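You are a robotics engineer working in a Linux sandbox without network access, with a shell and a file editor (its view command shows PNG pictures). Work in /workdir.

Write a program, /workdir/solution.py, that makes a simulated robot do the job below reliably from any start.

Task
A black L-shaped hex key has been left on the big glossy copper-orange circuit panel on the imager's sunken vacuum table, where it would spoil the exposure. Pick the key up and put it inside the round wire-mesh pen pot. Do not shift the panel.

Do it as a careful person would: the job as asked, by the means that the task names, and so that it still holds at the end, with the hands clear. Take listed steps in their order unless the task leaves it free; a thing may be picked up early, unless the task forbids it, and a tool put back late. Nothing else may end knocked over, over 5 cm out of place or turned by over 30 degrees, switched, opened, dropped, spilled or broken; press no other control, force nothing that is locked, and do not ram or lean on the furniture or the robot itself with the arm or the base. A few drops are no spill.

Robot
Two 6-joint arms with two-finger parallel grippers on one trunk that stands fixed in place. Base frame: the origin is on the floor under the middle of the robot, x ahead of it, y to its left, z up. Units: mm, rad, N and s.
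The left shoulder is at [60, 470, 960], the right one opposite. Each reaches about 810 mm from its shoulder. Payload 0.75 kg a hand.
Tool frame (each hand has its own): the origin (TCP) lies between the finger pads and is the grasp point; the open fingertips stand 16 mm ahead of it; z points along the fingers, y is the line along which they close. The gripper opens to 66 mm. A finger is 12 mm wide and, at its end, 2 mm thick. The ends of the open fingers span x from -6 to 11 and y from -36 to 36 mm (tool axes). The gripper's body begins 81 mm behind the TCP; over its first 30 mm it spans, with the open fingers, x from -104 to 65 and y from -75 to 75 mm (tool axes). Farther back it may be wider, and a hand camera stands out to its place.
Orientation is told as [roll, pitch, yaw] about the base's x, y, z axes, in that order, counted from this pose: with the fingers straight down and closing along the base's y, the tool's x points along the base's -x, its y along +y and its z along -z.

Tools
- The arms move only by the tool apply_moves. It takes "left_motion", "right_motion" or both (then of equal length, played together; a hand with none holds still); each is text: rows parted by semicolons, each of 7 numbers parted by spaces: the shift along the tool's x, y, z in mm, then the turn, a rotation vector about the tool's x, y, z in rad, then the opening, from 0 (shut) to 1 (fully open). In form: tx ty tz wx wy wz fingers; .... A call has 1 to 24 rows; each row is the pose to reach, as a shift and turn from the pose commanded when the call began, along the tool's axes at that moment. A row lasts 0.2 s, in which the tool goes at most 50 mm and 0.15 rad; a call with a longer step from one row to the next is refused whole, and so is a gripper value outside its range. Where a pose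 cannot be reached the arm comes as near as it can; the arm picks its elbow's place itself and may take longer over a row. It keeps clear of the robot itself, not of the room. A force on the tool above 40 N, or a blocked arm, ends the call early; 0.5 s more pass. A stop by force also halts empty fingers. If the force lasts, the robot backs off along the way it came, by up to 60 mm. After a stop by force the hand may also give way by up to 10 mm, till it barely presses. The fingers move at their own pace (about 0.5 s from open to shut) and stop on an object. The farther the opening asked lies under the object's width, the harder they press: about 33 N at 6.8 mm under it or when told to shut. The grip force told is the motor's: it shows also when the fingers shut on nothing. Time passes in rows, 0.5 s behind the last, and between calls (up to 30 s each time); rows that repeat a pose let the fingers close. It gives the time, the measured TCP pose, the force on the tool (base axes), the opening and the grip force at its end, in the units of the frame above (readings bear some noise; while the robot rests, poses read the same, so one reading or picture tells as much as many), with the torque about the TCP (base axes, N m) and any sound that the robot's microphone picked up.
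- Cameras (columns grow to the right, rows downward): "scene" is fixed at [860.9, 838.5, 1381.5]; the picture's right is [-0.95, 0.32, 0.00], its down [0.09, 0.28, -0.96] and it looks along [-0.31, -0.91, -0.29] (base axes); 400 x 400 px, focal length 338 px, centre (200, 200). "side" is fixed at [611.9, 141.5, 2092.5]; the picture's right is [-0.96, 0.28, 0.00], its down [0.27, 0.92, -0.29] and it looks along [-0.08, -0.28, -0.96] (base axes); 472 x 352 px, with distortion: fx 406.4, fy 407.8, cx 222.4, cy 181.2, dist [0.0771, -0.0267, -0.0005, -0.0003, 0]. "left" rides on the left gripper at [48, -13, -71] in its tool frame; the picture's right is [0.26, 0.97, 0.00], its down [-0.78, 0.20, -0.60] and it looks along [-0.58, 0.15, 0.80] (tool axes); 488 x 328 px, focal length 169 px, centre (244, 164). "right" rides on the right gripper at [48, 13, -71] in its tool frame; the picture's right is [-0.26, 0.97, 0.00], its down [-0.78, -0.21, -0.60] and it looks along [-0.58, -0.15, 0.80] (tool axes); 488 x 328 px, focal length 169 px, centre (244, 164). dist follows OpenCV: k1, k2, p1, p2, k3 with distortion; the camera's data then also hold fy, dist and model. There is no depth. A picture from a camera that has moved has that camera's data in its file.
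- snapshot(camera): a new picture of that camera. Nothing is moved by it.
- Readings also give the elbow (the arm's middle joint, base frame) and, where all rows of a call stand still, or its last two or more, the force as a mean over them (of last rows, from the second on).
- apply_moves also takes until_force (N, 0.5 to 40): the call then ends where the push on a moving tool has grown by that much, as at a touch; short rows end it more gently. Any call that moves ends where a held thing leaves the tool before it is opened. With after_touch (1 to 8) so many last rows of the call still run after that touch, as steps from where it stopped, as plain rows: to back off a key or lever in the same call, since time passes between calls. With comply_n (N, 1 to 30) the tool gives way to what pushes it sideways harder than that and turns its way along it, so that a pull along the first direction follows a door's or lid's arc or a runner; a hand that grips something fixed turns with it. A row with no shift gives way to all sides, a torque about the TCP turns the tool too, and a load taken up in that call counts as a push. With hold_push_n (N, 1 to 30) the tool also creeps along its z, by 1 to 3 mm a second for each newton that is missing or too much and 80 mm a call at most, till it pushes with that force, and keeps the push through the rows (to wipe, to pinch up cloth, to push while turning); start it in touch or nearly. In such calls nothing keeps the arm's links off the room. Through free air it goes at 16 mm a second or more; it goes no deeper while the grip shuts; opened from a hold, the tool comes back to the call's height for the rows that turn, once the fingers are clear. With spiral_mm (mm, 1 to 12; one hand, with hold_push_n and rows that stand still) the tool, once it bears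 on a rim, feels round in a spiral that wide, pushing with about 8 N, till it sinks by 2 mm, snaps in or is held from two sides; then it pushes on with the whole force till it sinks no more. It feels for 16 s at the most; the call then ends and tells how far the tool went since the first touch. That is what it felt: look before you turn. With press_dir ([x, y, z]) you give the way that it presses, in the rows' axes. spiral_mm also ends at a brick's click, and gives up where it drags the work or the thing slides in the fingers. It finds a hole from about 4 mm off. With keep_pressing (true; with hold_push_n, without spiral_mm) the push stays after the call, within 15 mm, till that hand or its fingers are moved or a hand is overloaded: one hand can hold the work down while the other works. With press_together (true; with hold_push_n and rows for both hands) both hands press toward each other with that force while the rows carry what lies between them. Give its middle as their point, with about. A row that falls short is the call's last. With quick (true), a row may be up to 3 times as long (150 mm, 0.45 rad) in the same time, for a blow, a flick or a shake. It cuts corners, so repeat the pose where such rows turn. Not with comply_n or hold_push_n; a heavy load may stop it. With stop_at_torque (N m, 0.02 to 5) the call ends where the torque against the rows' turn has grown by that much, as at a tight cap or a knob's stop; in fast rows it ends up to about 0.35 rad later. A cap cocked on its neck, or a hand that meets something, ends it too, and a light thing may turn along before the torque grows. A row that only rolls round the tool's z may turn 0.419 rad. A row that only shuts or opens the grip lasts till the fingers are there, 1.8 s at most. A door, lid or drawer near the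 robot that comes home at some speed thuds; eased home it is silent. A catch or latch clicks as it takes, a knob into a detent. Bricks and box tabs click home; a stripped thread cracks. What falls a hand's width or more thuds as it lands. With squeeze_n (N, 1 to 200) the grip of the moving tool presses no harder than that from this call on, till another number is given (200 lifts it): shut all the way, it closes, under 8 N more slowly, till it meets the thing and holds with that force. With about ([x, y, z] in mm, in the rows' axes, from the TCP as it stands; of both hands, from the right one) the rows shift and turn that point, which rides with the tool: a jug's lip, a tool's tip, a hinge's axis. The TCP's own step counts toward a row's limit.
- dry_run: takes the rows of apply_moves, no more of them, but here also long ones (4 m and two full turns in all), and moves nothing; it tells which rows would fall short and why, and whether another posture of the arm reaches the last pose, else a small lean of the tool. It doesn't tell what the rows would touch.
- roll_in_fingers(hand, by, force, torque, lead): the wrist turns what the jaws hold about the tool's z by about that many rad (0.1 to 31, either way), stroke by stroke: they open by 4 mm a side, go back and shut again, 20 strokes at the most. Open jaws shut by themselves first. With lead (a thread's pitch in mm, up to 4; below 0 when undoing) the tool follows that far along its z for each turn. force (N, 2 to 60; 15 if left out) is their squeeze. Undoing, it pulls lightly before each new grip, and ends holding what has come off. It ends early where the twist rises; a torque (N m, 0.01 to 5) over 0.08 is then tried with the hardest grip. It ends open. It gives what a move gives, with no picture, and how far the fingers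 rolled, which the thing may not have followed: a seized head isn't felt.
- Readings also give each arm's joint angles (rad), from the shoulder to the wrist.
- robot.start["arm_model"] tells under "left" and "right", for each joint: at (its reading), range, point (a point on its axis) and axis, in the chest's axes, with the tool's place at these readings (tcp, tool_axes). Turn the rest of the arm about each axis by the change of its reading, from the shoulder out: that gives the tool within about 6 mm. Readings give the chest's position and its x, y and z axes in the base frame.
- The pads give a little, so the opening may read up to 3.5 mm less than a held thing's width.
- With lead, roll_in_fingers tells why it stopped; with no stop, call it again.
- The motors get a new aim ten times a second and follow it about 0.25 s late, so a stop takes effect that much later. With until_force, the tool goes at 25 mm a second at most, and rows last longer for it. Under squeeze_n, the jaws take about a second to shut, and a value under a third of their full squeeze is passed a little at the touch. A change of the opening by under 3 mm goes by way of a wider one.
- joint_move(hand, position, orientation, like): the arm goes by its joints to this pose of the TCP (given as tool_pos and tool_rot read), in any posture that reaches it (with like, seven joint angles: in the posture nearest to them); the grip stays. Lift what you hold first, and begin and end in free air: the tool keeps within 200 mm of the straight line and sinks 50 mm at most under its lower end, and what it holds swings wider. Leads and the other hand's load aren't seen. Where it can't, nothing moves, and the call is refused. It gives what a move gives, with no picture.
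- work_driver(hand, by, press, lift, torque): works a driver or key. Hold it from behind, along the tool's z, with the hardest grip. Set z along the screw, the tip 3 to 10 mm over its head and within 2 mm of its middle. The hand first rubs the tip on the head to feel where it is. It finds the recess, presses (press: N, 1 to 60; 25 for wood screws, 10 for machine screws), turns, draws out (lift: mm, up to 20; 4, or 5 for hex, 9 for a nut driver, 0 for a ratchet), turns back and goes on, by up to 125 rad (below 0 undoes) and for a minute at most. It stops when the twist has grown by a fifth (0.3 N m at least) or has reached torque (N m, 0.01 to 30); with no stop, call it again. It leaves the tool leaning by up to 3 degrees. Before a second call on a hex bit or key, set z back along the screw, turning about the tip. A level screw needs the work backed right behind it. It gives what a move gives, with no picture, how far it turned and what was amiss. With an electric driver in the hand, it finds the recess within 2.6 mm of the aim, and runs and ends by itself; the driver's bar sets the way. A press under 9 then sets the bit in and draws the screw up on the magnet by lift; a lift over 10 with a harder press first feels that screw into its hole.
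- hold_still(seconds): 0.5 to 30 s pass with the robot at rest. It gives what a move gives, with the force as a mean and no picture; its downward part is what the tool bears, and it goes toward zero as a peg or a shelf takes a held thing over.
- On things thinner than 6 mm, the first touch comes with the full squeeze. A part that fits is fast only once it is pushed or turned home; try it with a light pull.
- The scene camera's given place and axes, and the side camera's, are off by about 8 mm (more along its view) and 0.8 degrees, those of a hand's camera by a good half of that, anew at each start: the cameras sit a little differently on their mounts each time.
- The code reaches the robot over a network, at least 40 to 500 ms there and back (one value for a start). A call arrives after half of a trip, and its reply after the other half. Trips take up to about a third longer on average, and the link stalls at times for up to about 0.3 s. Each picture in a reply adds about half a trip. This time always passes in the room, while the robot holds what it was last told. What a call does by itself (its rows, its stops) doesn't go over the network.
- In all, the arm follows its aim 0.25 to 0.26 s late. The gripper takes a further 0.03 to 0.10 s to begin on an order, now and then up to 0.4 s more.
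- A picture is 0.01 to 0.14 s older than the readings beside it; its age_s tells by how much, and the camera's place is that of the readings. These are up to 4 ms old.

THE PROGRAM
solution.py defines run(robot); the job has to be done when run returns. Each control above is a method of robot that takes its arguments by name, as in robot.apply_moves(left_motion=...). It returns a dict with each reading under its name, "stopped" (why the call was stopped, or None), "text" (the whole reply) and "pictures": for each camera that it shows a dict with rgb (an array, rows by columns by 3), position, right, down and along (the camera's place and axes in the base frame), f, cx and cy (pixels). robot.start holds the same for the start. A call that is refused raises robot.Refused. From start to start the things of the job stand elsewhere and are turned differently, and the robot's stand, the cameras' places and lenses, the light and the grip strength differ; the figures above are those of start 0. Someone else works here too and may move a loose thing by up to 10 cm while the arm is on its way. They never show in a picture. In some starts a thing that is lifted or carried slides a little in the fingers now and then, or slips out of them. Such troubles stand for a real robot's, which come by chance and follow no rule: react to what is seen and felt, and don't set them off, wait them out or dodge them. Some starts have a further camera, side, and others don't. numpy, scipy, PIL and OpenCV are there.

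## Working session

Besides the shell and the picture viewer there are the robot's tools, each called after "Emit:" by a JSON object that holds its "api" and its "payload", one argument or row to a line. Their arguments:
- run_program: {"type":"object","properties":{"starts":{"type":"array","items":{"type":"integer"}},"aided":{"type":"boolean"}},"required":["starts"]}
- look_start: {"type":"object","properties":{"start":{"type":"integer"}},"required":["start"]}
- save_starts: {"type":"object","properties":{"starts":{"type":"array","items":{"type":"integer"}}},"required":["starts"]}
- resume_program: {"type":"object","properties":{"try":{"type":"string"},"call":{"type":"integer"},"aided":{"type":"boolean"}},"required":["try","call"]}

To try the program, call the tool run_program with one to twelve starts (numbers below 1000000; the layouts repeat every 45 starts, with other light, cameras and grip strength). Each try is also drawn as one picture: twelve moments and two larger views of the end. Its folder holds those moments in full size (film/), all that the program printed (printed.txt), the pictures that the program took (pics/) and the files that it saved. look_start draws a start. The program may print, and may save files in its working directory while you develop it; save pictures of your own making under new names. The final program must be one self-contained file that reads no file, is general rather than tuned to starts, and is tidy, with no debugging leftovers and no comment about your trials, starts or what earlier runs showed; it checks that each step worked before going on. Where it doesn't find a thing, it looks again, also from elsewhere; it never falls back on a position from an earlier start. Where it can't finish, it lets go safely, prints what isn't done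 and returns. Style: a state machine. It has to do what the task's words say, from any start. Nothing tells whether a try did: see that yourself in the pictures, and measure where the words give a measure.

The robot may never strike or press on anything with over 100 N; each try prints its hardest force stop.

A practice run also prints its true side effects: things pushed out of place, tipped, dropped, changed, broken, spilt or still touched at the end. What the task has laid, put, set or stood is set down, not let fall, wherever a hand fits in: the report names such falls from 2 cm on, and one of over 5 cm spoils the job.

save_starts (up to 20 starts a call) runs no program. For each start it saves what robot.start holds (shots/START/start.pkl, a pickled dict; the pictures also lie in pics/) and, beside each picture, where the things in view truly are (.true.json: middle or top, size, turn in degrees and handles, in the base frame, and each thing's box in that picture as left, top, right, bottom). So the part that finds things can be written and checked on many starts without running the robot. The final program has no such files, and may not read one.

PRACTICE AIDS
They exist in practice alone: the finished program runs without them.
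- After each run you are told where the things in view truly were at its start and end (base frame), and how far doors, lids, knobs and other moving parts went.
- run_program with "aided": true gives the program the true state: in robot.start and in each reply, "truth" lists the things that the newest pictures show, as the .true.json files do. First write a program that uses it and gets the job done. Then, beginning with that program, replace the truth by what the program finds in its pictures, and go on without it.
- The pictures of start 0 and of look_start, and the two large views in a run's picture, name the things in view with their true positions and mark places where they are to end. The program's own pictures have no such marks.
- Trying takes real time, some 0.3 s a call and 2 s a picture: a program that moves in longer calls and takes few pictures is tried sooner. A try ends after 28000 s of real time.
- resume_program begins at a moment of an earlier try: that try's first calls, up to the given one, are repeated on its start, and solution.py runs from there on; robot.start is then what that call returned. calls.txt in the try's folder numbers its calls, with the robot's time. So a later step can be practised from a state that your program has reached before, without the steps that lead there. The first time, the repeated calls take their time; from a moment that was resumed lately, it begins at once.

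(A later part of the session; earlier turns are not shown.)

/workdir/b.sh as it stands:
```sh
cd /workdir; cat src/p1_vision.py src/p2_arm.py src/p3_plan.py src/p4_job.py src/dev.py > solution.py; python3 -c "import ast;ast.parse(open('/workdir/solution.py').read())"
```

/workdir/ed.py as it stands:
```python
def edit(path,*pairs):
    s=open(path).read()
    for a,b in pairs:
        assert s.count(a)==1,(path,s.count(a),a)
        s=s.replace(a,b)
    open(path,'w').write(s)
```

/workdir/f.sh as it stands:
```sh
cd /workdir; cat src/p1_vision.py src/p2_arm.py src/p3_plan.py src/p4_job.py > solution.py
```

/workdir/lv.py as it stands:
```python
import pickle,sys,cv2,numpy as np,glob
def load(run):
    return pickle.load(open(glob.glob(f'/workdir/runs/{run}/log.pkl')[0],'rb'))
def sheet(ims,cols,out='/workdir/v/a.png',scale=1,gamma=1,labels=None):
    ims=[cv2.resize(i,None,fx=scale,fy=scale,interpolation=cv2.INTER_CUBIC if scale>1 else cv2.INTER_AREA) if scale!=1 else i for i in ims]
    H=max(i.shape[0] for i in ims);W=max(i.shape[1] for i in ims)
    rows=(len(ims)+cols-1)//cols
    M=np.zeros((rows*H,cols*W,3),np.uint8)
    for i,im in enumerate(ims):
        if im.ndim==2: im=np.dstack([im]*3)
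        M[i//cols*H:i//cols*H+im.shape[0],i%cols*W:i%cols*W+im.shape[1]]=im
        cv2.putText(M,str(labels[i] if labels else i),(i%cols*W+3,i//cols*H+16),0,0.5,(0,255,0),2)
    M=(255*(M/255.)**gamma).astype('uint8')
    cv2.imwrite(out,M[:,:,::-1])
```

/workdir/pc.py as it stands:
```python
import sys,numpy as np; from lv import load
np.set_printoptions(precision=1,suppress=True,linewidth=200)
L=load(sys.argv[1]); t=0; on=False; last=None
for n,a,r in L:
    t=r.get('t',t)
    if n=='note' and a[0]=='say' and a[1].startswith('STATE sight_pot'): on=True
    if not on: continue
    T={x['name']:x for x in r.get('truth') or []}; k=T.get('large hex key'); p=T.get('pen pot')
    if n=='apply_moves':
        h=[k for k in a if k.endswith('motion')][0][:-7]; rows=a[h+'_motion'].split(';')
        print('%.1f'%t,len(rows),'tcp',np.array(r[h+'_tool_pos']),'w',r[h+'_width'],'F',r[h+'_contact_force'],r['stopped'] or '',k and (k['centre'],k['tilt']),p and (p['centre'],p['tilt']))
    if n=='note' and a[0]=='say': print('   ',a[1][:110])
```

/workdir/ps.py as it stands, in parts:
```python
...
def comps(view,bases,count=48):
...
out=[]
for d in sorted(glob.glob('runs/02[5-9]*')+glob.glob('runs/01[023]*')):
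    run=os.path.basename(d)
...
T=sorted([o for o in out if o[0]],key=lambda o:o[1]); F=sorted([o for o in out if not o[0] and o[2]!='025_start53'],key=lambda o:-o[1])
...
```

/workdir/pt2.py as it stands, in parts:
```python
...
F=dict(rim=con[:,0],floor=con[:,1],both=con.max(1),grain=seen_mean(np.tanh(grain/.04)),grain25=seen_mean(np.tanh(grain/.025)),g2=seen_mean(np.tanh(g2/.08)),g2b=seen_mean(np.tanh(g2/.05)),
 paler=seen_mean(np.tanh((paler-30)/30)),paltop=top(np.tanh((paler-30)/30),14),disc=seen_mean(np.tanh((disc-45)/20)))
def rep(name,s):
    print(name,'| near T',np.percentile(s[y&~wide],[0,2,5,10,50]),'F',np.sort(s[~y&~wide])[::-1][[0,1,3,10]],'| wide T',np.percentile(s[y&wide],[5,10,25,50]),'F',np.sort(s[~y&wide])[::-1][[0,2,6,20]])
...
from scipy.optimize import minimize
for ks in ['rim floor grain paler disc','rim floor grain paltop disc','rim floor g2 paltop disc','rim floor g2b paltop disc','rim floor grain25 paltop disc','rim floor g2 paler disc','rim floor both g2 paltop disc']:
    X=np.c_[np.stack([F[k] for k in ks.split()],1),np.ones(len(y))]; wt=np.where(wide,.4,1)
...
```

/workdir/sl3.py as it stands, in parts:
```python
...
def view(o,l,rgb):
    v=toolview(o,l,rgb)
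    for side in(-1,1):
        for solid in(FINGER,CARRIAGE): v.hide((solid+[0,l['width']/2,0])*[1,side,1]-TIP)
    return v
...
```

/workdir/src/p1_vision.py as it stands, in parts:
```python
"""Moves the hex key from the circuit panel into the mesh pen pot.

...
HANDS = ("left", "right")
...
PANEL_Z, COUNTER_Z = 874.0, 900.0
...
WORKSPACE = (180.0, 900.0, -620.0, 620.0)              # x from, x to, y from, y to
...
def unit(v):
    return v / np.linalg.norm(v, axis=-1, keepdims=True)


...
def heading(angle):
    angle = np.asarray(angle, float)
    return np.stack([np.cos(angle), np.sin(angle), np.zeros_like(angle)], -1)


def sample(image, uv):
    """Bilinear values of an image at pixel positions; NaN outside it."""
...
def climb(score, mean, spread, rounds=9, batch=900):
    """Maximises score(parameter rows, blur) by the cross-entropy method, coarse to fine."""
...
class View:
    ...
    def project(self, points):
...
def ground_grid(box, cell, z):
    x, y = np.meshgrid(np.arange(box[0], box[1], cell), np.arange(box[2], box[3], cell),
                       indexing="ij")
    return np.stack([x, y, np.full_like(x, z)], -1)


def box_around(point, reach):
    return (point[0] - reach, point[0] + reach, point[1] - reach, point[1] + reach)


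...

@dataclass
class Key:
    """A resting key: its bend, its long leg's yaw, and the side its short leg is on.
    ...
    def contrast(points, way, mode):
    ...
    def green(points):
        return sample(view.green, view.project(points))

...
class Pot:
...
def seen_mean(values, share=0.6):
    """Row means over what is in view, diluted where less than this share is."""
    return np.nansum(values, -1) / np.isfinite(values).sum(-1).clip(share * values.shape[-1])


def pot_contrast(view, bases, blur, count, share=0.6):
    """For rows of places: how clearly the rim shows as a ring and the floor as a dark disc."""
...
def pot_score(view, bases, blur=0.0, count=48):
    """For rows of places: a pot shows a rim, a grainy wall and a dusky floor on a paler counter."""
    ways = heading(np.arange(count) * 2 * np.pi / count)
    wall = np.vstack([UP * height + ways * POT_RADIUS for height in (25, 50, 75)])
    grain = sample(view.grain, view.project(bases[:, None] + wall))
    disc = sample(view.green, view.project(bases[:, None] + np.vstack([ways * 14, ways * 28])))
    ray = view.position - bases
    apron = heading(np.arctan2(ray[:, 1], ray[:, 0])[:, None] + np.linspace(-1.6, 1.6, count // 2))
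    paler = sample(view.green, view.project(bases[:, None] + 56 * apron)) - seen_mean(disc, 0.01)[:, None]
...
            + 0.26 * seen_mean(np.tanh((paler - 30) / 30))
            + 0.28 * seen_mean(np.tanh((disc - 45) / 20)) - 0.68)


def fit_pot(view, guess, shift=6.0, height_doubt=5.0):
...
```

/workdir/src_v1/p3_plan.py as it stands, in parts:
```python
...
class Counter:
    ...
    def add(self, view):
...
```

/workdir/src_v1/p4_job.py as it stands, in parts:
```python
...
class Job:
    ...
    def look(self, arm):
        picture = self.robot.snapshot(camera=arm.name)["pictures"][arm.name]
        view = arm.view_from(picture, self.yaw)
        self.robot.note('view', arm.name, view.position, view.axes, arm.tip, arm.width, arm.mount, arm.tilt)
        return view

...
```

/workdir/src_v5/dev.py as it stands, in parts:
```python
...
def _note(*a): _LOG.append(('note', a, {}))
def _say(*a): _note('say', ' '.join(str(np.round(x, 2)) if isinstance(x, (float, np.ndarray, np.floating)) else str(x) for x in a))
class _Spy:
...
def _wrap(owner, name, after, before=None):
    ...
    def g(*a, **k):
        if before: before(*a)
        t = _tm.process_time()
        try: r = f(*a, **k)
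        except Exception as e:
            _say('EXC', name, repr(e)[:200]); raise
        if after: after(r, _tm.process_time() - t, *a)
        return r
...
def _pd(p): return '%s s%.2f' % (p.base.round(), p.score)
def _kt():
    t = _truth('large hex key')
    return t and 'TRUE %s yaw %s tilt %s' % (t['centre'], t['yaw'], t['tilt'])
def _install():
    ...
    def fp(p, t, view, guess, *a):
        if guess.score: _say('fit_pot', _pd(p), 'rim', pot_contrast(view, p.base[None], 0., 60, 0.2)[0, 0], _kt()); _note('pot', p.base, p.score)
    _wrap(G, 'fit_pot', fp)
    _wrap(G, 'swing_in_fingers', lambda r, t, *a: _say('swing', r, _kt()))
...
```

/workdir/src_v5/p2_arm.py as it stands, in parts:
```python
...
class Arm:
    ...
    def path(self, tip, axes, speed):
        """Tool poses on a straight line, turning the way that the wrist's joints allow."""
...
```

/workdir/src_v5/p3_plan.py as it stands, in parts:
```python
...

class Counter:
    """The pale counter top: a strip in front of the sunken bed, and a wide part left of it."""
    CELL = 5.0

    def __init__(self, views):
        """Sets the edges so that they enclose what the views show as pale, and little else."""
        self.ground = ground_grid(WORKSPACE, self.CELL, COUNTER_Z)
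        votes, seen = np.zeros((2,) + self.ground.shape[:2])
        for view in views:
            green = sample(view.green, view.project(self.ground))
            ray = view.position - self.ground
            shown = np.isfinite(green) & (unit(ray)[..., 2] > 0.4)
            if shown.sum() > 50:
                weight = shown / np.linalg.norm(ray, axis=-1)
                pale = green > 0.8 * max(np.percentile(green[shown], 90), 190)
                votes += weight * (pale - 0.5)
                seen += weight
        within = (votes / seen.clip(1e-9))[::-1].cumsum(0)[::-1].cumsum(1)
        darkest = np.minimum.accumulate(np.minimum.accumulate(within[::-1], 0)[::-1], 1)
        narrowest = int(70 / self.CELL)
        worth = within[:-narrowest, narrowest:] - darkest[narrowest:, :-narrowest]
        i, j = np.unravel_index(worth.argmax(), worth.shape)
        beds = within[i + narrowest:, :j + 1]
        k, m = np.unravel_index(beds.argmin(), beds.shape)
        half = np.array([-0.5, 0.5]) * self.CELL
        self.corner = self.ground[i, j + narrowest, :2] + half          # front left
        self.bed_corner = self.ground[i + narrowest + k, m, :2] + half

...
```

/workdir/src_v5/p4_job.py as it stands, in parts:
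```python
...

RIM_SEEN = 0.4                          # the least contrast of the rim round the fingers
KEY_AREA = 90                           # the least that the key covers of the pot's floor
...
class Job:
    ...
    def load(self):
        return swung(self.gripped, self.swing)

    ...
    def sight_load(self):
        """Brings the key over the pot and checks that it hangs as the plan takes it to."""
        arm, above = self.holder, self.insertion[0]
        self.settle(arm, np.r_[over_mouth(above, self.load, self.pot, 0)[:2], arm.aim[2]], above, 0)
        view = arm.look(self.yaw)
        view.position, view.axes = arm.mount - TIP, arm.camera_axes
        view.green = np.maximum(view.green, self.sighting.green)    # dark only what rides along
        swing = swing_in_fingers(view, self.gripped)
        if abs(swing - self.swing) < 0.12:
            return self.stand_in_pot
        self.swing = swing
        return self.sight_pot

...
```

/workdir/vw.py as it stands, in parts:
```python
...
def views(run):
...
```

```bash
cd /workdir && python3 vw.py 200 029_start114:20:84 029_start114:225:245 029_start112:248:268; python3 - <<'E'
s=open('ps.py').read().split("out=[]")[0]; exec(s)
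for run in ('029_start114',):
  for e in views(run):
    ks=[m for m in e['marks'] if m[0]=='pot']; tr=e['truth'].get('pen pot')
    if not ks or e['cam'] not in HANDS: continue
    if np.linalg.norm((ks[-1][1]-tr['centre'])[:2])<30: print(run,round(e['t']),'%.2f'%ks[-1][2],comps(e['v'],ks[-1][1][None]),e['v'].position.round(),ks[-1][1].round())
E
```

```text
029_start114 28 0.26 [ 0.63  0.27  0.66  0.96 -0.53] [ 291.  182. 1146.] [384.  73. 896.]
029_start114 40 0.30 [ 0.45  0.34  0.64  0.96 -0.08] [ 369.  158. 1156.] [383.  70. 893.]
029_start114 52 0.29 [ 0.68  0.22  0.65  0.96 -0.4 ] [ 306.  154. 1124.] [383.  73. 896.]
029_start114 57 0.24 [ 0.65  0.16  0.67  0.92 -0.38] [ 438.  208. 1100.] [388.  83. 906.]
029_start114 68 0.26 [0.54 0.34 0.49 0.71 0.06] [ 250. -109. 1130.] [384.  82. 890.]
029_start114 84 0.60 [0.77 0.28 0.77 0.96 0.19] [ 282.  326. 1134.] [384.  75. 896.]
029_start114 231 0.27 [ 0.63  0.27  0.66  0.97 -0.47] [ 295.  187. 1142.] [383.  73. 895.]
029_start114 235 0.25 [ 0.38  0.37  0.65  0.94 -0.18] [ 365.  167. 1168.] [384.  67. 890.]
029_start114 242 0.30 [ 0.67  0.27  0.66  0.97 -0.48] [ 297.  180. 1131.] [383.  73. 895.]
029_start114 286 0.44 [0.55 0.38 0.66 0.87 0.16] [ 332.   85. 1196.] [384.  70. 902.]
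029_start114 297 0.18 [ 0.68  0.31  0.49  0.26 -0.04] [ 401.   75. 1110.] [384.  69. 898.]
029_start114 328 0.41 [ 0.75  0.54  0.64  0.62 -0.41] [ 405.   77. 1177.] [380.  75. 900.]
```

View /workdir/v/a.png

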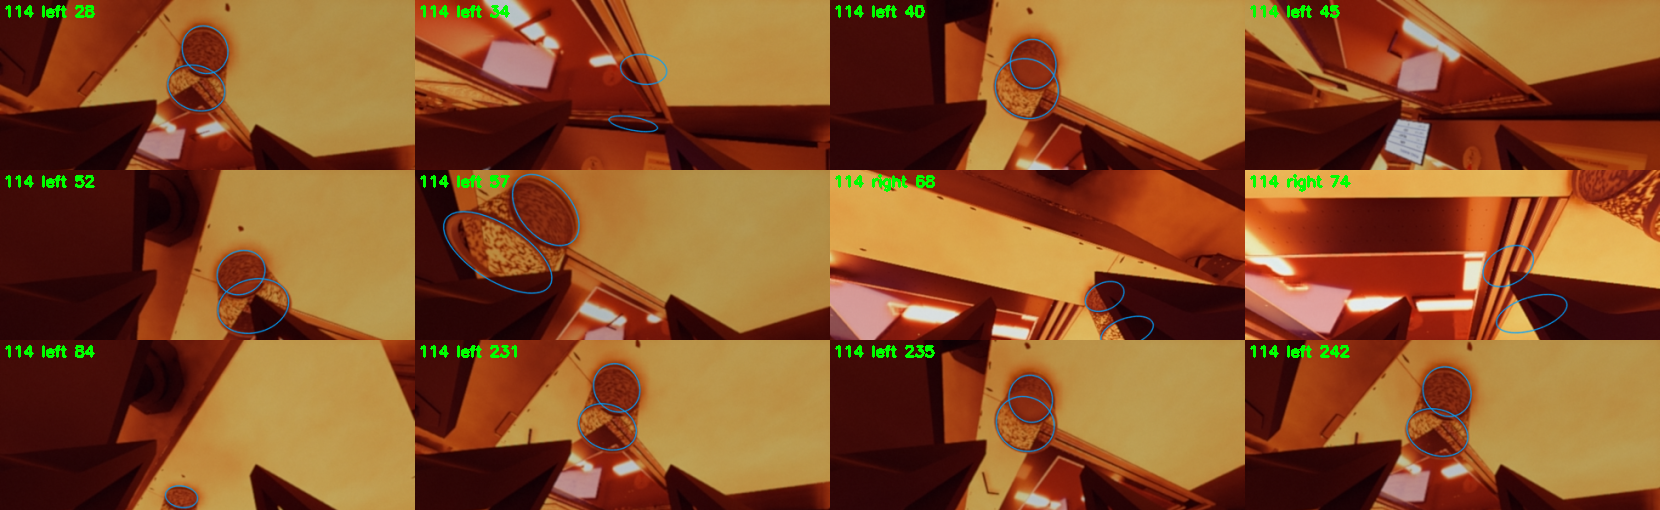

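```bash
cd /workdir && cat > br.py <<'E'
import sys,glob,os,pickle; from vw import *
out=[];seen=set(); G=ground_grid(WORKSPACE,5.,COUNTER_Z)
for d in sorted(glob.glob('runs/0[12]*')):
    run=os.path.basename(d); st=run.split('_')[1]
    if st in seen or not os.path.exists(d+'/log.pkl'): continue
    try: V=[e for e in views(run) if e['cam'] in HANDS][:4]
    except Exception: continue
    if len(V)<4 or V[3]['t']>25 or 'tip' not in V[0]: continue
    seen.add(st); row=[]
    for e in V:
        v=e['v']; g=sample(v.green,v.project(G)); sh=np.isfinite(g)&(unit(v.position-G)[...,2]>.4)
        row.append(int(np.percentile(g[sh],90)))
    out.append((st[5:],row))
A=np.array([r for s,r in out]); print(len(A)); print(np.percentile(A,[0,3,10,25,50,100],axis=0))
print(sorted(out,key=lambda o:min(o[1]))[:12])
E
OMP_NUM_THREADS=1 timeout 280 python3 br.py & sed -i "s/02\[5-8\]/02[5-9]/" pt1.py; OMP_NUM_THREADS=1 timeout 560 python3 pt1.py 0; wait;  OMP_NUM_THREADS=1 timeout 300 python3 pt1.py 1
```

```text
68
[[155.   149.   175.   168.  ]
 [196.03 199.   188.01 185.01]
 [203.   203.   198.7  194.5 ]
 [216.25 215.   214.   208.  ]
 [232.5  228.   227.   226.  ]
 [254.   254.   254.   254.  ]]
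[('114', [155, 149, 175, 178]), ('157', [222, 199, 184, 168]), ('56', [203, 221, 199, 185]), ('63', [207, 204, 199, 186]), ('62', [242, 254, 188, 188]), ('68', [237, 243, 189, 191]), ('45', [212, 199, 192, 189]), ('27', [209, 229, 192, 201]), ('61', [194, 205, 210, 203]), ('53', [196, 203, 224, 236]), ('101', [218, 225, 213, 196]), ('2', [222, 197, 219, 210])]
697
675
```

```bash
cd /workdir && python3 - <<'E'
s=open('pt2.py').read().split("for ks in")[0]; exec(s)
apron=paler+seen_mean(disc,.01)[:,None]; pale=np.nan_to_num(np.fmax.reduce(apron,1),nan=228).clip(140)[:,None]
for nm,m in(('T near',y&~wide),('T wide',y&wide),('F',~y)): print(nm,np.nanpercentile(np.nanmedian(disc/pale,1)[m],[0,2,10,50,90]))
for a,b in((.2,.09),(.16,.08),(.13,.08),(.1,.08)):
    F['rel']=seen_mean(np.tanh((disc/pale-a)/b)); ks='rim floor grain paler rel'
    X=np.c_[np.stack([F[k] for k in ks.split()],1),np.ones(len(y))]
    s=X@[.6,.56,.46,.26,.28,-.68]; rep('rel %.2f'%a,s); print('    114:',np.array([x for x,d in zip(s,D) if d[0] and not d[1] and d[2]=='029_start114']))
E
```

```text
now | near T [0.06 0.25 0.3  0.42 0.67] F [0.28 0.26 0.23 0.2 ] | wide T [0.3  0.43 0.58 0.68] F [0.7  0.53 0.48 0.39]
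176 188 290 718
T near [0.24 0.25 0.27 0.36 0.5 ]
T wide [0.25 0.26 0.29 0.35 0.43]
F [0.03 0.09 0.16 0.38 0.67]
rel 0.20 | near T [0.05 0.39 0.46 0.5  0.7 ] F [0.27 0.26 0.26 0.21] | wide T [0.33 0.45 0.59 0.7 ] F [0.72 0.53 0.48 0.39]
    114: [0.5  0.55 0.54 0.5  0.33 0.76 0.53 0.51 0.55 0.61 0.62]
rel 0.16 | near T [0.07 0.41 0.48 0.55 0.73] F [0.3  0.29 0.27 0.24] | wide T [0.37 0.47 0.62 0.72] F [0.77 0.55 0.51 0.41]
    114: [0.59 0.59 0.62 0.57 0.35 0.78 0.62 0.56 0.64 0.63 0.68]
rel 0.13 | near T [0.08 0.41 0.49 0.56 0.74] F [0.36 0.32 0.3  0.26] | wide T [0.38 0.47 0.62 0.72] F [0.79 0.57 0.52 0.43]
    114: [0.64 0.6  0.65 0.6  0.35 0.79 0.65 0.57 0.67 0.64 0.72]
rel 0.10 | near T [0.08 0.41 0.5  0.57 0.74] F [0.44 0.36 0.32 0.28] | wide T [0.38 0.48 0.63 0.72] F [0.79 0.59 0.54 0.47]
    114: [0.66 0.6  0.67 0.61 0.36 0.79 0.67 0.57 0.69 0.65 0.75]
```

```bash
cd /workdir && python3 - <<'E'
from ed import edit
edit('src/p1_vision.py',
('''    paler = sample(view.green, view.project(bases[:, None] + 56 * apron)) - seen_mean(disc, 0.01)[:, None]
''','''    apron = sample(view.green, view.project(bases[:, None] + 56 * apron))
    pale = np.nan_to_num(np.fmax.reduce(apron, 1), nan=228).clip(140)[:, None]
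'''),
("    apron = heading(np.arctan2(ray[:, 1], ray[:, 0])","    near = heading(np.arctan2(ray[:, 1], ray[:, 0])"),("+ 56 * apron))","+ 56 * near))"),
("np.tanh((paler - 30) / 30)","np.tanh((apron - seen_mean(disc, 0.01)[:, None] - 30) / 30)"),
("np.tanh((disc - 45) / 20)","np.tanh((disc / pale - 0.18) / 0.08)"))
edit('src/p3_plan.py',("0.8 * max(np.percentile(green[shown], 90), 190)","0.8 * np.percentile(green[shown], 90)"))
E
cat > rm.py <<'E'
import sys,glob,os,re,numpy as np; from lv import load
R=[]
for d in sorted(glob.glob('runs/0[12]*')):
  run=os.path.basename(d)
  if not os.path.exists(d+'/log.pkl'): continue
  L=load(run); T={}
  for n,a,r in L:
    for x in r.get('truth') or []: T[x['name']]=np.array(x['centre'])
    if n=='note' and a[0]=='say' and a[1].startswith('fit_pot') and 'rim' in a[1] and len(T)>1:
        R.append((float(re.search(r'rim (\S+)',a[1])[1]),run[:3]+'_'+run[9:],int(np.linalg.norm((T['pen pot']-T['large hex key'])[:2])),int(T['large hex key'][2])))
R.sort(); print(len(R),R[:26])
E
timeout 250 python3 rm.py; cat > cn.py <<'E'
import sys,glob,os; from vw import *
src=open('src/p3_plan.py').read(); src=src[src.index('class Counter'):src.index('@dataclass\nclass Grasp')]
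exec(src); New=Counter; exec(src.replace("0.8 * np.percentile(green[shown], 90)","0.8 * max(np.percentile(green[shown], 90), 190)")); Old=Counter
seen=set();E=[]
for d in sorted(glob.glob('runs/02[5-9]*')):
    run=os.path.basename(d); st=run.split('_')[1]
    if st in seen: continue
    seen.add(st); V=[e for e in views(run) if e['cam'] in HANDS][:4]; p=np.array(V[0]['truth']['circuit panel']['centre'])
    a,b=New([e['v'] for e in V]),Old([e['v'] for e in V]); d=np.r_[a.corner-b.corner,a.bed_corner-b.bed_corner]
    if abs(d).max()>0: print(run,d,a.corner,a.bed_corner)
print(len(seen))
E
OMP_NUM_THREADS=1 timeout 300 python3 cn.py
```

```text
96 [(-0.0, '022_6', 4, 986), (-0.0, '022_6', 5, 983), (0.0, '022_6', 7, 992), (0.0, '022_6', 7, 993), (-0.0, '022_6', 9, 994), (0.03, '022_6', 5, 982), (0.09, '022_6', 10, 987), (0.1, '022_6', 7, 995), (0.11, '022_6', 9, 991), (0.25, '022_6', 7, 1006), (0.28, '010_7', 10, 995), (0.31, '020_23', 40, 1002), (0.32, '010_3', 14, 995), (0.32, '010_3', 16, 994), (0.32, '010_3', 16, 994), (0.34, '010_3', 14, 994), (0.34, '010_7', 13, 992), (0.39, '026_60', 19, 975), (0.42, '029_112', 10, 986), (0.45, '028_112', 13, 984), (0.46, '010_5', 14, 1000), (0.46, '010_8', 17, 994), (0.49, '010_2', 19, 985), (0.51, '010_6', 19, 975), (0.52, '010_9', 18, 984), (0.55, '013_22', 12, 1001)]
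029_start114 [  0. 325.   0.  -5.] [297.5 447.5] [407.5  47.5]
40
```

```bash
cd /workdir && sed -i 's/^RIM_SEEN = 0.4  /RIM_SEEN = 0.27 /' src/p4_job.py && grep -n "^RIM_SEEN" src/p4_job.py && bash b.sh && grep -n -A16 "^def pot_score" src/p1_vision.py
```

```text
5:RIM_SEEN = 0.27                         # the least contrast of the rim round the fingers
457:def pot_score(view, bases, blur=0.0, count=48):
458-    """For rows of places: a pot shows a rim, a grainy wall and a dusky floor on a paler counter."""
459-    ways = heading(np.arange(count) * 2 * np.pi / count)
460-    wall = np.vstack([UP * height + ways * POT_RADIUS for height in (25, 50, 75)])
461-    grain = sample(view.grain, view.project(bases[:, None] + wall))
462-    disc = sample(view.green, view.project(bases[:, None] + np.vstack([ways * 14, ways * 28])))
463-    ray = view.position - bases
464-    near = heading(np.arctan2(ray[:, 1], ray[:, 0])[:, None] + np.linspace(-1.6, 1.6, count // 2))
465-    apron = sample(view.green, view.project(bases[:, None] + 56 * near))
466-    pale = np.nan_to_num(np.fmax.reduce(apron, 1), nan=228).clip(140)[:, None]
467-    return (pot_contrast(view, bases, blur, count) @ [0.6, 0.56]
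468-            + 0.46 * seen_mean(np.tanh(grain / 0.04))
469-            + 0.26 * seen_mean(np.tanh((apron - seen_mean(disc, 0.01)[:, None] - 30) / 30))
470-            + 0.28 * seen_mean(np.tanh((disc / pale - 0.18) / 0.08)) - 0.68)
471-
472-
473-def fit_pot(view, guess, shift=6.0, height_doubt=5.0):
```

Emit:
{"api": "run_program", "payload": {
  "starts": [114,136,140,148,151,160],
  "aided": true
}}

```text
start 114: the program ran to its end; ended at 233 s after 137 calls; force stops 0; side effects: none; picture: runs/030_start114/film.png
truly, at the start (base frame, mm): large hex key middle [619.0, -130.0, 877.0], turned -90.0 degrees; pen pot middle [380.0, 71.0, 949.0], turned -169.0 degrees; circuit panel middle [763.0, -260.0, 873.0], turned -90.0 degrees
truly, at the end (base frame, mm): large hex key middle [361.0, 61.0, 952.0], turned 37.0 degrees; pen pot middle [380.0, 71.0, 949.0], turned -169.0 degrees; circuit panel middle [763.0, -260.0, 873.0], turned -90.0 degrees; cordless mouse middle [398.0, -770.0, 920.0], turned -96.0 degrees; hard mouse mat middle [406.0, -797.0, 901.0], turned -89.0 degrees; vacuum switch middle [300.0, -720.0, 801.0], turned to 0.0 degrees (shut 0.0, open 90.0)
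truly, parts that move: vacuum switch turns from 0 (shut) to 90 (open) degrees: 0 at the start, 0 to 0 on the way, 0 at the end; vacuum table slides from 0 (shut) to 760 (open) mm: 0 at the start, 0 to 0 on the way, -0 at the end
The hex key stands in the pen pot.

start 136: the program ran to its end; ended at 266 s after 204 calls; force stops 0; side effects: none; picture: runs/030_start136/film.png
truly, at the start (base frame, mm): large hex key middle [582.0, -130.0, 877.0], turned -90.0 degrees; pen pot middle [440.0, 212.0, 949.0], turned -36.0 degrees; circuit panel middle [726.0, -260.0, 873.0], turned -90.0 degrees; cordless mouse middle [348.0, -770.0, 920.0], turned -96.0 degrees; hard mouse mat middle [356.0, -797.0, 901.0], turned -89.0 degrees; vacuum switch middle [250.0, -720.0, 801.0], turned to 0.0 degrees (shut 0.0, open 90.0)
truly, at the end (base frame, mm): large hex key middle [459.0, 216.0, 951.0], turned -153.0 degrees; pen pot middle [440.0, 212.0, 949.0], turned -36.0 degrees; circuit panel middle [726.0, -260.0, 873.0], turned -90.0 degrees; cordless mouse middle [348.0, -770.0, 920.0], turned -96.0 degrees; hard mouse mat middle [356.0, -797.0, 901.0], turned -89.0 degrees
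truly, parts that move: vacuum switch turns from 0 (shut) to 90 (open) degrees: 0 at the start, 0 to 0 on the way, 0 at the end; vacuum table slides from 0 (shut) to 760 (open) mm: 0 at the start, 0 to 0 on the way, 0 at the end
The hex key stands in the pen pot.

start 140: the program ran to its end; ended at 250 s after 149 calls; force stops 0; side effects: none; picture: runs/030_start140/film.png
truly, at the start (base frame, mm): large hex key middle [551.0, -130.0, 878.0], turned -90.0 degrees; pen pot middle [508.0, 82.0, 950.0], turned -97.0 degrees; circuit panel middle [695.0, -260.0, 874.0], turned -90.0 degrees
truly, at the end (base frame, mm): large hex key middle [518.0, 72.0, 946.0], turned -25.0 degrees; pen pot middle [525.0, 77.0, 950.0], turned -100.0 degrees; circuit panel middle [695.0, -260.0, 874.0], turned -90.0 degrees; cordless mouse middle [398.0, -770.0, 920.0], turned -96.0 degrees; hard mouse mat middle [405.0, -797.0, 901.0], turned -89.0 degrees; vacuum switch middle [300.0, -720.0, 801.0], turned to 0.0 degrees (shut 0.0, open 90.0)
truly, parts that move: vacuum switch turns from 0 (shut) to 90 (open) degrees: 0 at the start, 0 to 0 on the way, 0 at the end; vacuum table slides from 0 (shut) to 760 (open) mm: 0 at the start, 0 to 0 on the way, -0 at the end
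The hex key stands in the pen pot.

start 148: the program ran to its end; ended at 254 s after 181 calls; force stops 0; side effects: none; picture: runs/030_start148/film.png
truly, at the start (base frame, mm): large hex key middle [603.0, -130.0, 878.0], turned -91.0 degrees; pen pot middle [575.0, 139.0, 949.0], turned 61.0 degrees; circuit panel middle [745.0, -260.0, 874.0], turned -90.0 degrees
truly, at the end (base frame, mm): large hex key middle [584.0, 128.0, 952.0], turned -138.0 degrees; pen pot middle [572.0, 137.0, 949.0], turned 61.0 degrees; circuit panel middle [745.0, -260.0, 874.0], turned -90.0 degrees; cordless mouse middle [448.0, -770.0, 920.0], turned -96.0 degrees; hard mouse mat middle [455.0, -797.0, 901.0], turned -89.0 degrees; vacuum switch middle [350.0, -720.0, 801.0], turned to 0.0 degrees (shut 0.0, open 90.0)
truly, parts that move: vacuum switch turns from 0 (shut) to 90 (open) degrees: 0 at the start, 0 to 0 on the way, 0 at the end; vacuum table slides from 0 (shut) to 760 (open) mm: 0 at the start, 0 to 0 on the way, 0 at the end
The hex key stands in the pen pot.

start 151: the program ran to its end; ended at 171 s after 131 calls; force stops 0; side effects: none; picture: runs/030_start151/film.png
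truly, at the start (base frame, mm): large hex key middle [680.0, -130.0, 877.0], turned -90.0 degrees; pen pot middle [575.0, 175.0, 949.0], turned -48.0 degrees; circuit panel middle [824.0, -260.0, 873.0], turned -90.0 degrees; cordless mouse middle [448.0, -770.0, 920.0], turned -96.0 degrees; vacuum switch middle [350.0, -720.0, 801.0], turned to 0.0 degrees (shut 0.0, open 90.0); panel cleaner switch middle [-81.0, 630.0, 1008.0], turned to 0.0 degrees (shut 0.0, open 60.0); hard mouse mat middle [456.0, -797.0, 901.0], turned -89.0 degrees
truly, at the end (base frame, mm): large hex key middle [593.0, 168.0, 951.0], turned 174.0 degrees; pen pot middle [575.0, 175.0, 949.0], turned -48.0 degrees; circuit panel middle [824.0, -260.0, 873.0], turned -90.0 degrees; cordless mouse middle [448.0, -770.0, 920.0], turned -96.0 degrees; hard mouse mat middle [456.0, -797.0, 901.0], turned -89.0 degrees; vacuum switch middle [350.0, -720.0, 801.0], turned to 0.0 degrees (shut 0.0, open 90.0)
truly, parts that move: vacuum switch turns from 0 (shut) to 90 (open) degrees: 0 at the start, 0 to 0 on the way, 0 at the end; panel cleaner switch turns from 0 (shut) to 60 (open) degrees: 0 at the start, 0 to 0 on the way, 0 at the end; vacuum table slides from 0 (shut) to 760 (open) mm: 0 at the start, 0 to 0 on the way, -0 at the end
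The hex key stands in the pen pot.

start 160: the program ran to its end; ended at 247 s after 169 calls; force stops 0; side effects: none; picture: runs/030_start160/film.png
truly, at the start (base frame, mm): large hex key middle [602.0, -130.0, 878.0], turned -90.0 degrees; pen pot middle [444.0, 184.0, 949.0], turned -112.0 degrees; circuit panel middle [746.0, -260.0, 874.0], turned -90.0 degrees; cordless mouse middle [448.0, -770.0, 920.0], turned -96.0 degrees; vacuum switch middle [350.0, -720.0, 801.0], turned to 0.0 degrees (shut 0.0, open 90.0); hard mouse mat middle [456.0, -797.0, 901.0], turned -89.0 degrees
truly, at the end (base frame, mm): large hex key middle [427.0, 175.0, 951.0], turned 37.0 degrees; pen pot middle [444.0, 184.0, 949.0], turned -112.0 degrees; circuit panel middle [746.0, -260.0, 874.0], turned -90.0 degrees; cordless mouse middle [448.0, -770.0, 920.0], turned -96.0 degrees
truly, parts that move: vacuum switch turns from 0 (shut) to 90 (open) degrees: 0 at the start, 0 to 0 on the way, 0 at the end; vacuum table slides from 0 (shut) to 760 (open) mm: 0 at the start, 0 to 0 on the way, -0 at the end
The hex key stands in the pen pot.
```

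```bash
cd /workdir && python3 summ2.py '030*' | sed 's/T\[[^]]*\]//g; s/L\[[^]]*\]//g; s/STOP([^)]*)[^)]*)//g' | cut -c1-400
```

```text
030_start114 233s FIND_P@16 P0.57 P0.60 FIND_K@35 |r S22 1 34 0 c1.0 .65 .49 .59  .35   .75 FIND_P@138 P0.56 |l L77 -1 45 0 c0.46 .90 .85 .85  .62 P0.67 rim0.87  P0.63 area280 {}
030_start136 266s FIND_P@9 P0.74 FIND_K@19 |r S22 1 28 0 c1.0 .62 .47 .56  .31   .87 FIND_P@100 P0.77 |l L77 -1 45 0 c1.0 .94 .77 |l L77 -1 45 0 c1.0 .95 .88 .87  .67  EXC carry_to_pot Slipped() RECOVE@140 FIND_K@142 |l L77 -1 45 0 c1.0 .94 .90 .90  .67  EXC carry_to_pot Slipped() RECOVE@184 FIND_K@186 |l L77 -1 45 0 c1.0 .95 .91 .88  .67 P0.59 rim0.95  P0.77 area232 {}
030_start140 250s FIND_P@17 P0.72 FIND_K@30 |r S22 1 19 0 c1.0 .67 .74 |r S22 1 37 0 c1.0 .48 .49 .62  .46   .87 FIND_P@153 P0.71 |l L77 -1 45 0 c1.0 .90 .80 .78  .60 P0.53 rim0.3  P0.55 area632 {'pen': [17.0, -5.0, -3.0]}
030_start148 254s FIND_P@14 P0.81 FIND_K@25 |r S22 1 28 0 c1.0 .53 .52 .52  .44   .88 FIND_P@104 P0.61 |l L77 -1 45 0 c1.0 .93 .66 |r L32 1 19 0 c1.0 .92 .93 .93  .90  .80 FIND_P@175 P0.62 |l L77 -1 45 0 c1.0 .93 .82 .81  .61 P0.64 rim0.96  P0.79 area327 {'pen': [-3.0, -2.0, 0.0]}
030_start151 171s FIND_P@11 P0.73 FIND_K@21 |r S22 1 52 0 c0.96 .74 .67 .68  .42   .92 FIND_P@99 P0.75 |l L77 -1 45 0 c1.0 .94 .85 .84  .63 P0.61 rim0.96  P0.73 area336 {}
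030_start160 247s FIND_P@12 P0.87 FIND_K@24 |r S22 1 34 0 c1.0 .55 .41 .52  .51   EXC pinch Slipped() RECOVE@96 FIND_K@100 |r S22 1 40 0 c1.0 .68 .63 .67  .53   .71 FIND_P@172 P0.88 |l L77 -1 45 0 c1.0 .95 .78 .72  .51 P0.86 rim0.85  P0.96 area268 {}
```

```bash
cd /workdir && python3 pc.py 030_start140 | cut -c1-150 | head -34; python3 vw.py 030_start140:205:232
```

```text
    STATE sight_pot
    insertion 0.2s ('leans', [45, 36], 'room', 12.4)
204.4 4 tcp [ 388.8  126.8 1134.7] w 4.7 F [-2.3, 2.5, -9.1]  ([396.0, 118.0, 1090.0], 85) ([508.0, 82.0, 950.0], 2)
205.5 1 tcp [ 389.   126.9 1135.3] w 4.7 F [-1.6, 2.0, -8.5]  ([396.0, 118.0, 1090.0], 85) ([508.0, 82.0, 950.0], 2)
    search_pot 0.4s near [522.  74. 897.] s0.53|[450.  45. 902.] s0.13|[452. -16. 898.] s0.12
    STATE sight_load
209.2 10 tcp [ 507.5   83.7 1144.4] w 4.7 F [-15.3, 21.0, -13.3]  ([520.0, 73.0, 1103.0], 88) ([508.0, 82.0, 950.0], 2)
    swing 0.0 TRUE [520.0, 72.0, 1103.0] yaw 96.0 tilt 88
    STATE stand_in_pot
211.6 5 tcp [ 505.2   82.9 1080. ] w 4.7 F [16.0, -20.7, 6.3]  ([516.0, 75.0, 1037.0], 86) ([508.0, 82.0, 950.0], 2)
212.6 1 tcp [ 501.8   85.7 1080.3] w 4.7 F [15.6, -20.9, 6.2]  ([512.0, 78.0, 1037.0], 86) ([508.0, 82.0, 950.0], 2)
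214.3 4 tcp [ 503.    83.7 1056.8] w 4.7 F [8.4, -11.2, 5.2]  ([514.0, 77.0, 1014.0], 87) ([508.0, 82.0, 950.0], 2)
215.3 1 tcp [ 502.    84.8 1051.9] w 4.7 F [10.8, -14.5, 4.5]  ([513.0, 78.0, 1009.0], 86) ([508.0, 82.0, 950.0], 2)
217.2 5 tcp [ 524.7   77.2 1015. ] w 4.7 F [-16.3, 17.7, -6.8]  ([531.0, 70.0, 972.0], 79) ([508.0, 82.0, 950.0], 2)
    fit_pot [538.  66. 896.] s0.00 rim 0.3 TRUE [531.0, 70.0, 972.0] yaw 143.0 tilt 79
219.7 5 tcp [539.8  70.7 998.1] w 4.7 F [-18.3, 19.0, -2.5]  ([547.0, 64.0, 955.0], 79) ([520.0, 79.0, 952.0], 4)
220.8 1 tcp [540.8  69.3 998. ] w 4.7 F [-8.1, 6.9, 2.1]  ([548.0, 63.0, 955.0], 79) ([522.0, 78.0, 952.0], 4)
221.8 1 tcp [541.6  68.6 997.7] w 4.7 F [0.4, -2.0, 6.2]  ([549.0, 62.0, 955.0], 79) ([523.0, 78.0, 952.0], 4)
222.9 1 tcp [543.9  69.2 996.6] w 4.7 F [13.1, -15.8, 14.9]  ([550.0, 62.0, 955.0], 78) ([524.0, 77.0, 952.0], 5)
223.9 1 tcp [543.8  69.3 996.4] w 4.9 F [13.7, -17.3, 14.3]  ([550.0, 62.0, 955.0], 78) ([524.0, 77.0, 952.0], 5)
225.0 1 tcp [542.9  70.4 995.9] w 4.9 F [14.8, -16.8, 15.0]  ([550.0, 63.0, 954.0], 79) ([524.0, 77.0, 952.0], 5)
226.1 1 tcp [542.5  70.6 995.7] w 4.9 F [13.5, -16.9, 15.5]  ([549.0, 63.0, 954.0], 79) ([524.0, 77.0, 952.0], 4)
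227.2 1 tcp [542.6  70.5 995.6] w 4.9 F [12.3, -14.0, 17.1]  ([549.0, 63.0, 954.0], 79) ([524.0, 77.0, 952.0], 4)
228.2 1 tcp [542.6  70.4 995.5] w 4.9 F [11.2, -13.5, 18.4]  ([550.0, 63.0, 954.0], 79) ([524.0, 77.0, 952.0], 4)
229.8 4 tcp [540.4  71.7 996.6] w 4.9 F [-15.8, 18.0, -4.5]  ([547.0, 64.0, 955.0], 79) ([523.0, 78.0, 951.0], 3)
    touched [-0.2  2.   8.2] F [-15.8, 18.0, -4.5]
231.5 3 tcp [539.8  71.4 993.7] w 12.0 F [-6.6, 7.0, 0.6]  ([518.0, 72.0, 946.0], 126) ([525.0, 77.0, 950.0], 2)
233.4 5 tcp [ 539.6   72.  1025.6] w 12.0 F [-18.8, 21.3, -8.0]  ([518.0, 72.0, 946.0], 126) ([525.0, 77.0, 950.0], 2)
235.3 5 tcp [ 534.8   76.5 1045. ] w 12.0 F [-7.2, 9.8, -9.0]  ([518.0, 72.0, 946.0], 126) ([525.0, 77.0, 950.0], 2)
236.3 1 tcp [ 531.6   77.5 1050.1] w 12.0 F [21.4, -22.6, 6.8]  ([518.0, 72.0, 946.0], 126) ([525.0, 77.0, 950.0], 2)
    STATE check
237.7 2 tcp [ 524.2   84.3 1066.3] w 12.0 F [0.3, 1.8, -8.7]  ([518.0, 72.0, 946.0], 126) ([525.0, 77.0, 950.0], 2)
239.4 2 tcp [ 513.6   81.8 1070.5] w 65.8 F [16.9, -20.6, 6.5]  ([518.0, 72.0, 946.0], 126) ([525.0, 77.0, 950.0], 2)
    search_pot 0.4s near [526.  74. 906.] s0.55|[456.  -9. 900.] s-0.05|[534.   5. 901.] s-0.10
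```

View /workdir/v/a.png

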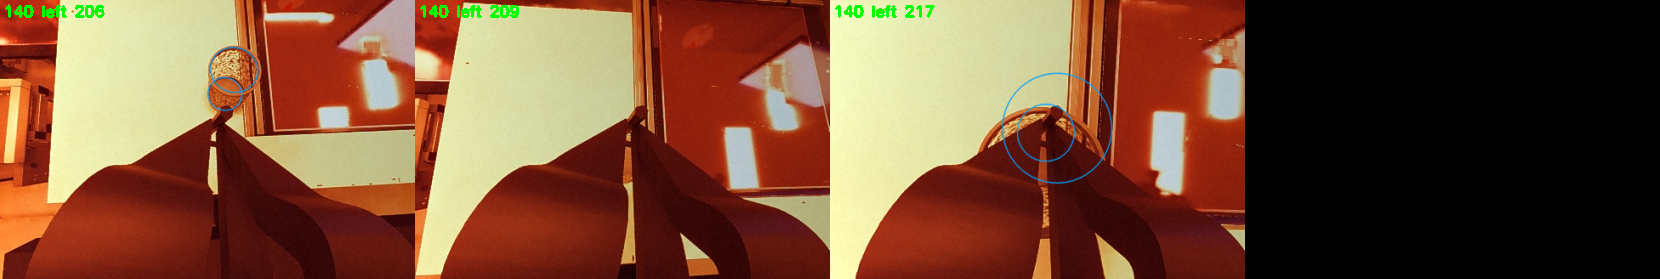

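```bash
cd /workdir && cat > ip1.py <<'E'
import sys,glob,os,pickle; from vw import *
out=[]
for d in sorted(glob.glob('runs/01[0-3]*')+glob.glob('runs/020*')+glob.glob('runs/02[5-9]*')+glob.glob('runs/03*')):
    run=os.path.basename(d)
    if not os.path.exists(d+'/log.pkl'): continue
    L=load(run); t=0; st=None; ld=None; guess=None; want=[]; last=None
    for n,a,r in L:
        t=r.get('t',t)
        if n=='note' and a[0]=='say' and a[1].startswith('STATE'): st=a[1].split()[1]
        if n=='note' and a[0]=='load': ld=a[1]
        if n=='note' and a[0]=='pot' and st!='stand_in_pot': guess=a[1]
        if n=='note' and a[0]=='view' and st=='stand_in_pot' and ld is not None: want.append((t,guess,ld,a[4],a[8]))
    V=views(run)
    for t,guess,ld,tip,axes in want:
        e=[e for e in V if abs(e['t']-t)<1e-6][0]; T=e['truth']
        if tip[2]>1040: continue
        c=tip+axes@(ld[0]+unit(ld[5]-ld[0])*44.8+unit(ld[7]-ld[0])*15.8)
        ref=c-np.array(T['large hex key']['centre'])+T['pen pot']['centre']
        out.append(dict(run=run,t=t,v=e['v'],guess=guess,ref=ref,tip=tip))
pickle.dump(out,open('inpot.pkl','wb')); print(len(out))
E
OMP_NUM_THREADS=1 timeout 500 python3 ip1.py; cat > ip2.py <<'E'
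import sys,pickle; from vw import *
np.set_printoptions(precision=1,suppress=True,linewidth=200)
D=pickle.load(open('inpot.pkl','rb'))
def new(view,guess,share,pen):
    places=np.vstack([ground_grid(box_around(guess,26),2.0,guess[2]+dz).reshape(-1,3) for dz in(0,)])
    sc=pot_contrast(view,places,0.3,90,share)[:,0]-pen*(np.linalg.norm(places-guess,axis=1)/25)**2
    return places[sc.argmax()]
R={}
for d in D:
    v=d['v']; r={'guess':d['guess'],'old':fit_pot(v,Pot(d['guess']),3,3).base}
    for share in(.2,.3,.45): r['new%.2f'%share]=new(v,d['guess'],share,.1)
    d['r']=r
    for k,b in r.items(): R.setdefault(k,[]).append(np.r_[np.linalg.norm((b-d['ref'])[:2]),pot_contrast(v,b[None],0.,60,.2)[0,0]])
for k,x in R.items():
    x=np.array(x); print(k,'err',np.percentile(x[:,0],[50,75,90,97,100]),'rim*10',10*np.percentile(x[:,1],[0,5,10,50]))
bad=sorted(range(len(D)),key=lambda i:-max(R['old'][i][0],R['new0.30'][i][0]))[:8]
for i in bad: print(i,D[i]['run'],[(k,round(R[k][i][0]),round(R[k][i][1],2)) for k in('guess','old','new0.30')])
pickle.dump([d['r'] for d in D],open('inpot_r.pkl','wb'))
E
OMP_NUM_THREADS=1 timeout 500 python3 ip2.py
```

```text
90
guess err [ 4.5  6.5  8.7 13.2 27.5] rim*10 [-5.4 -3.5 -2.5  0.1]
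old err [ 3.   4.4  6.  13.8 31.7] rim*10 [3.  4.3 5.9 8.6]
new0.20 err [ 2.7  4.6  6.2 11.7 25.2] rim*10 [2.8 4.3 4.5 7.9]
new0.30 err [ 2.7  4.6  6.  11.7 25.2] rim*10 [2.8 4.3 4.5 7.8]
new0.45 err [ 3.   4.6  6.  11.7 25.2] rim*10 [2.8 4.3 4.5 7.6]
86 030_start140 [('guess', 14, np.float64(-0.05)), ('old', 32, np.float64(0.3)), ('new0.30', 2, np.float64(0.63))]
35 020_start23 [('guess', 28, np.float64(0.15)), ('old', 25, np.float64(0.59)), ('new0.30', 25, np.float64(0.53))]
34 020_start23 [('guess', 23, np.float64(0.07)), ('old', 23, np.float64(0.31)), ('new0.30', 25, np.float64(0.28))]
57 026_start60 [('guess', 7, np.float64(0.13)), ('old', 6, np.float64(0.39)), ('new0.30', 16, np.float64(0.93))]
9 010_start7 [('guess', 5, np.float64(-0.2)), ('old', 5, np.float64(0.55)), ('new0.30', 10, np.float64(0.35))]
8 010_start7 [('guess', 9, np.float64(0.43)), ('old', 9, np.float64(0.4)), ('new0.30', 9, np.float64(0.43))]
75 028_start67 [('guess', 2, np.float64(-0.1)), ('old', 8, np.float64(0.57)), ('new0.30', 6, np.float64(0.45))]
65 027_start64 [('guess', 8, np.float64(0.62)), ('old', 7, np.float64(0.86)), ('new0.30', 8, np.float64(0.62))]
```

```bash
cd /workdir && python3 - <<'E'
from ed import edit
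edit('src/p1_vision.py',
('''def fit_pot(view, guess, shift=6.0, height_doubt=5.0):
    def score(rows, blur):
        fit = pot_contrast(view, rows, blur, 60) @ [0.6, 0.4]
        return fit - 0.004 * ((rows[:, 2] - guess.base[2]) / height_doubt) ** 2

    ray = guess.middle - view.position
    spread = np.array([[shift, 0, 0], [0, shift, 0], ray / ray[2] * height_doubt])
    base = climb(score, guess.base, spread, batch=500)
    return Pot(base, float(pot_score(view, base[None])[0]))
''','''def fit_pot(view, guess):
    def score(rows, blur):
        fit = pot_contrast(view, rows, blur, 60) @ [0.6, 0.4]
        return fit - 0.004 * ((rows[:, 2] - guess.base[2]) / 5) ** 2

    ray = guess.middle - view.position
    base = climb(score, guess.base, np.array([[6, 0, 0], [0, 6, 0], 5 * ray / ray[2]]), batch=500)
    return Pot(base, float(pot_score(view, base[None])[0]))


def fit_rim(view, guess):
    """The pot from the arcs of its rim that show round fingers in its mouth, scored by their contrast."""
    def score(rows, blur):
        strayed = (((rows - guess.base) / [25, 25, 15]) ** 2).sum(1)
        return pot_contrast(view, rows, 0.3 * blur, 90, 0.3)[:, 0] - 0.1 * strayed

    places = np.vstack([ground_grid(box_around(guess.base, 26), 2.0, guess.base[2] + dz).reshape(-1, 3)
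                        for dz in (-5, 0, 5)])
    base = climb(score, places[score(places, 1.0).argmax()], np.diag([1.0, 1.0, 2.0]), batch=300)
    return Pot(base, float(pot_contrast(view, base[None], 0.0, 90, 0.2)[0, 0]))
'''))
edit('src/p4_job.py',
('''        view = arm.look(self.yaw)
        pot = fit_pot(view, pot, 3, 3)
        if pot_contrast(view, pot.base[None], 0.0, 60, 0.2)[0, 0] < RIM_SEEN:
''','''        pot = fit_rim(arm.look(self.yaw), pot)
        if pot.score < RIM_SEEN:
'''))
edit('src/dev.py',("""        if guess.score: _say('fit_pot', _pd(p), 'rim', pot_contrast(view, p.base[None], 0., 60, 0.2)[0, 0], _kt()); _note('pot', p.base, p.score)
    _wrap(G, 'fit_pot', fp)""","""        _say('fit_pot', _pd(p), 'rim', p.score, _kt()); _note('pot', p.base, p.score)
    _wrap(G, 'fit_rim', fp)"""))
E
cat > ip3.py <<'E'
import sys,pickle,time; from vw import *
np.set_printoptions(precision=2,suppress=True,linewidth=200)
D=pickle.load(open('inpot.pkl','rb')); X=[];N=[]; rng=np.random.default_rng(1); t=time.time()
for d in D:
    p=fit_rim(d['v'],Pot(d['guess'])); X.append([np.linalg.norm((p.base-d['ref'])[:2]),p.score,p.base[2]-d['ref'][2]+49,d['guess'][2]-d['ref'][2]+49])
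    q=fit_rim(d['v'],Pot(d['guess']+heading(rng.uniform(0,6.3))*rng.uniform(55,100))); N.append(q.score)
X=np.array(X); print((time.time()-t)/len(D)/2,'err',np.percentile(X[:,0],[50,75,90,97,100]),'rim',np.percentile(X[:,1],[0,2,5,10,50]),'dz',np.percentile(X[:,2],[0,5,50,95,100]),'guess dz',np.percentile(X[:,3],[0,5,50,95,100])); print('neg',np.percentile(N,[50,75,90,97,100]))
for i in list(np.argsort(-X[:,0])[:6])+list(np.argsort(X[:,1])[:4]): print(D[i]['run'],X[i])
E
OMP_NUM_THREADS=1 timeout 500 python3 ip3.py
```

```text
0.15481553077697754 err [ 2.18  3.86  5.1  10.78 27.12] rim [0.37 0.5  0.6  0.66 0.91] dz [-14.59  -8.67  -1.53   6.58  12.52] guess dz [-14.3   -8.08  -0.75  12.94  17.02]
neg [0.15 0.27 0.58 0.82 0.97]
020_start23 [27.12  0.37  8.3  12.79]
020_start23 [25.61  0.52  1.06  3.38]
026_start60 [15.97  0.96 -6.71 -7.4 ]
028_start67 [ 8.23  0.58 -1.91  5.89]
027_start64 [ 6.25  0.89 -0.31 -2.34]
030_start160 [ 6.03  0.85 -2.24 -2.  ]
020_start23 [27.12  0.37  8.3  12.79]
029_start112 [ 4.37  0.43 12.52 10.95]
020_start23 [25.61  0.52  1.06  3.38]
028_start67 [ 8.23  0.58 -1.91  5.89]
```

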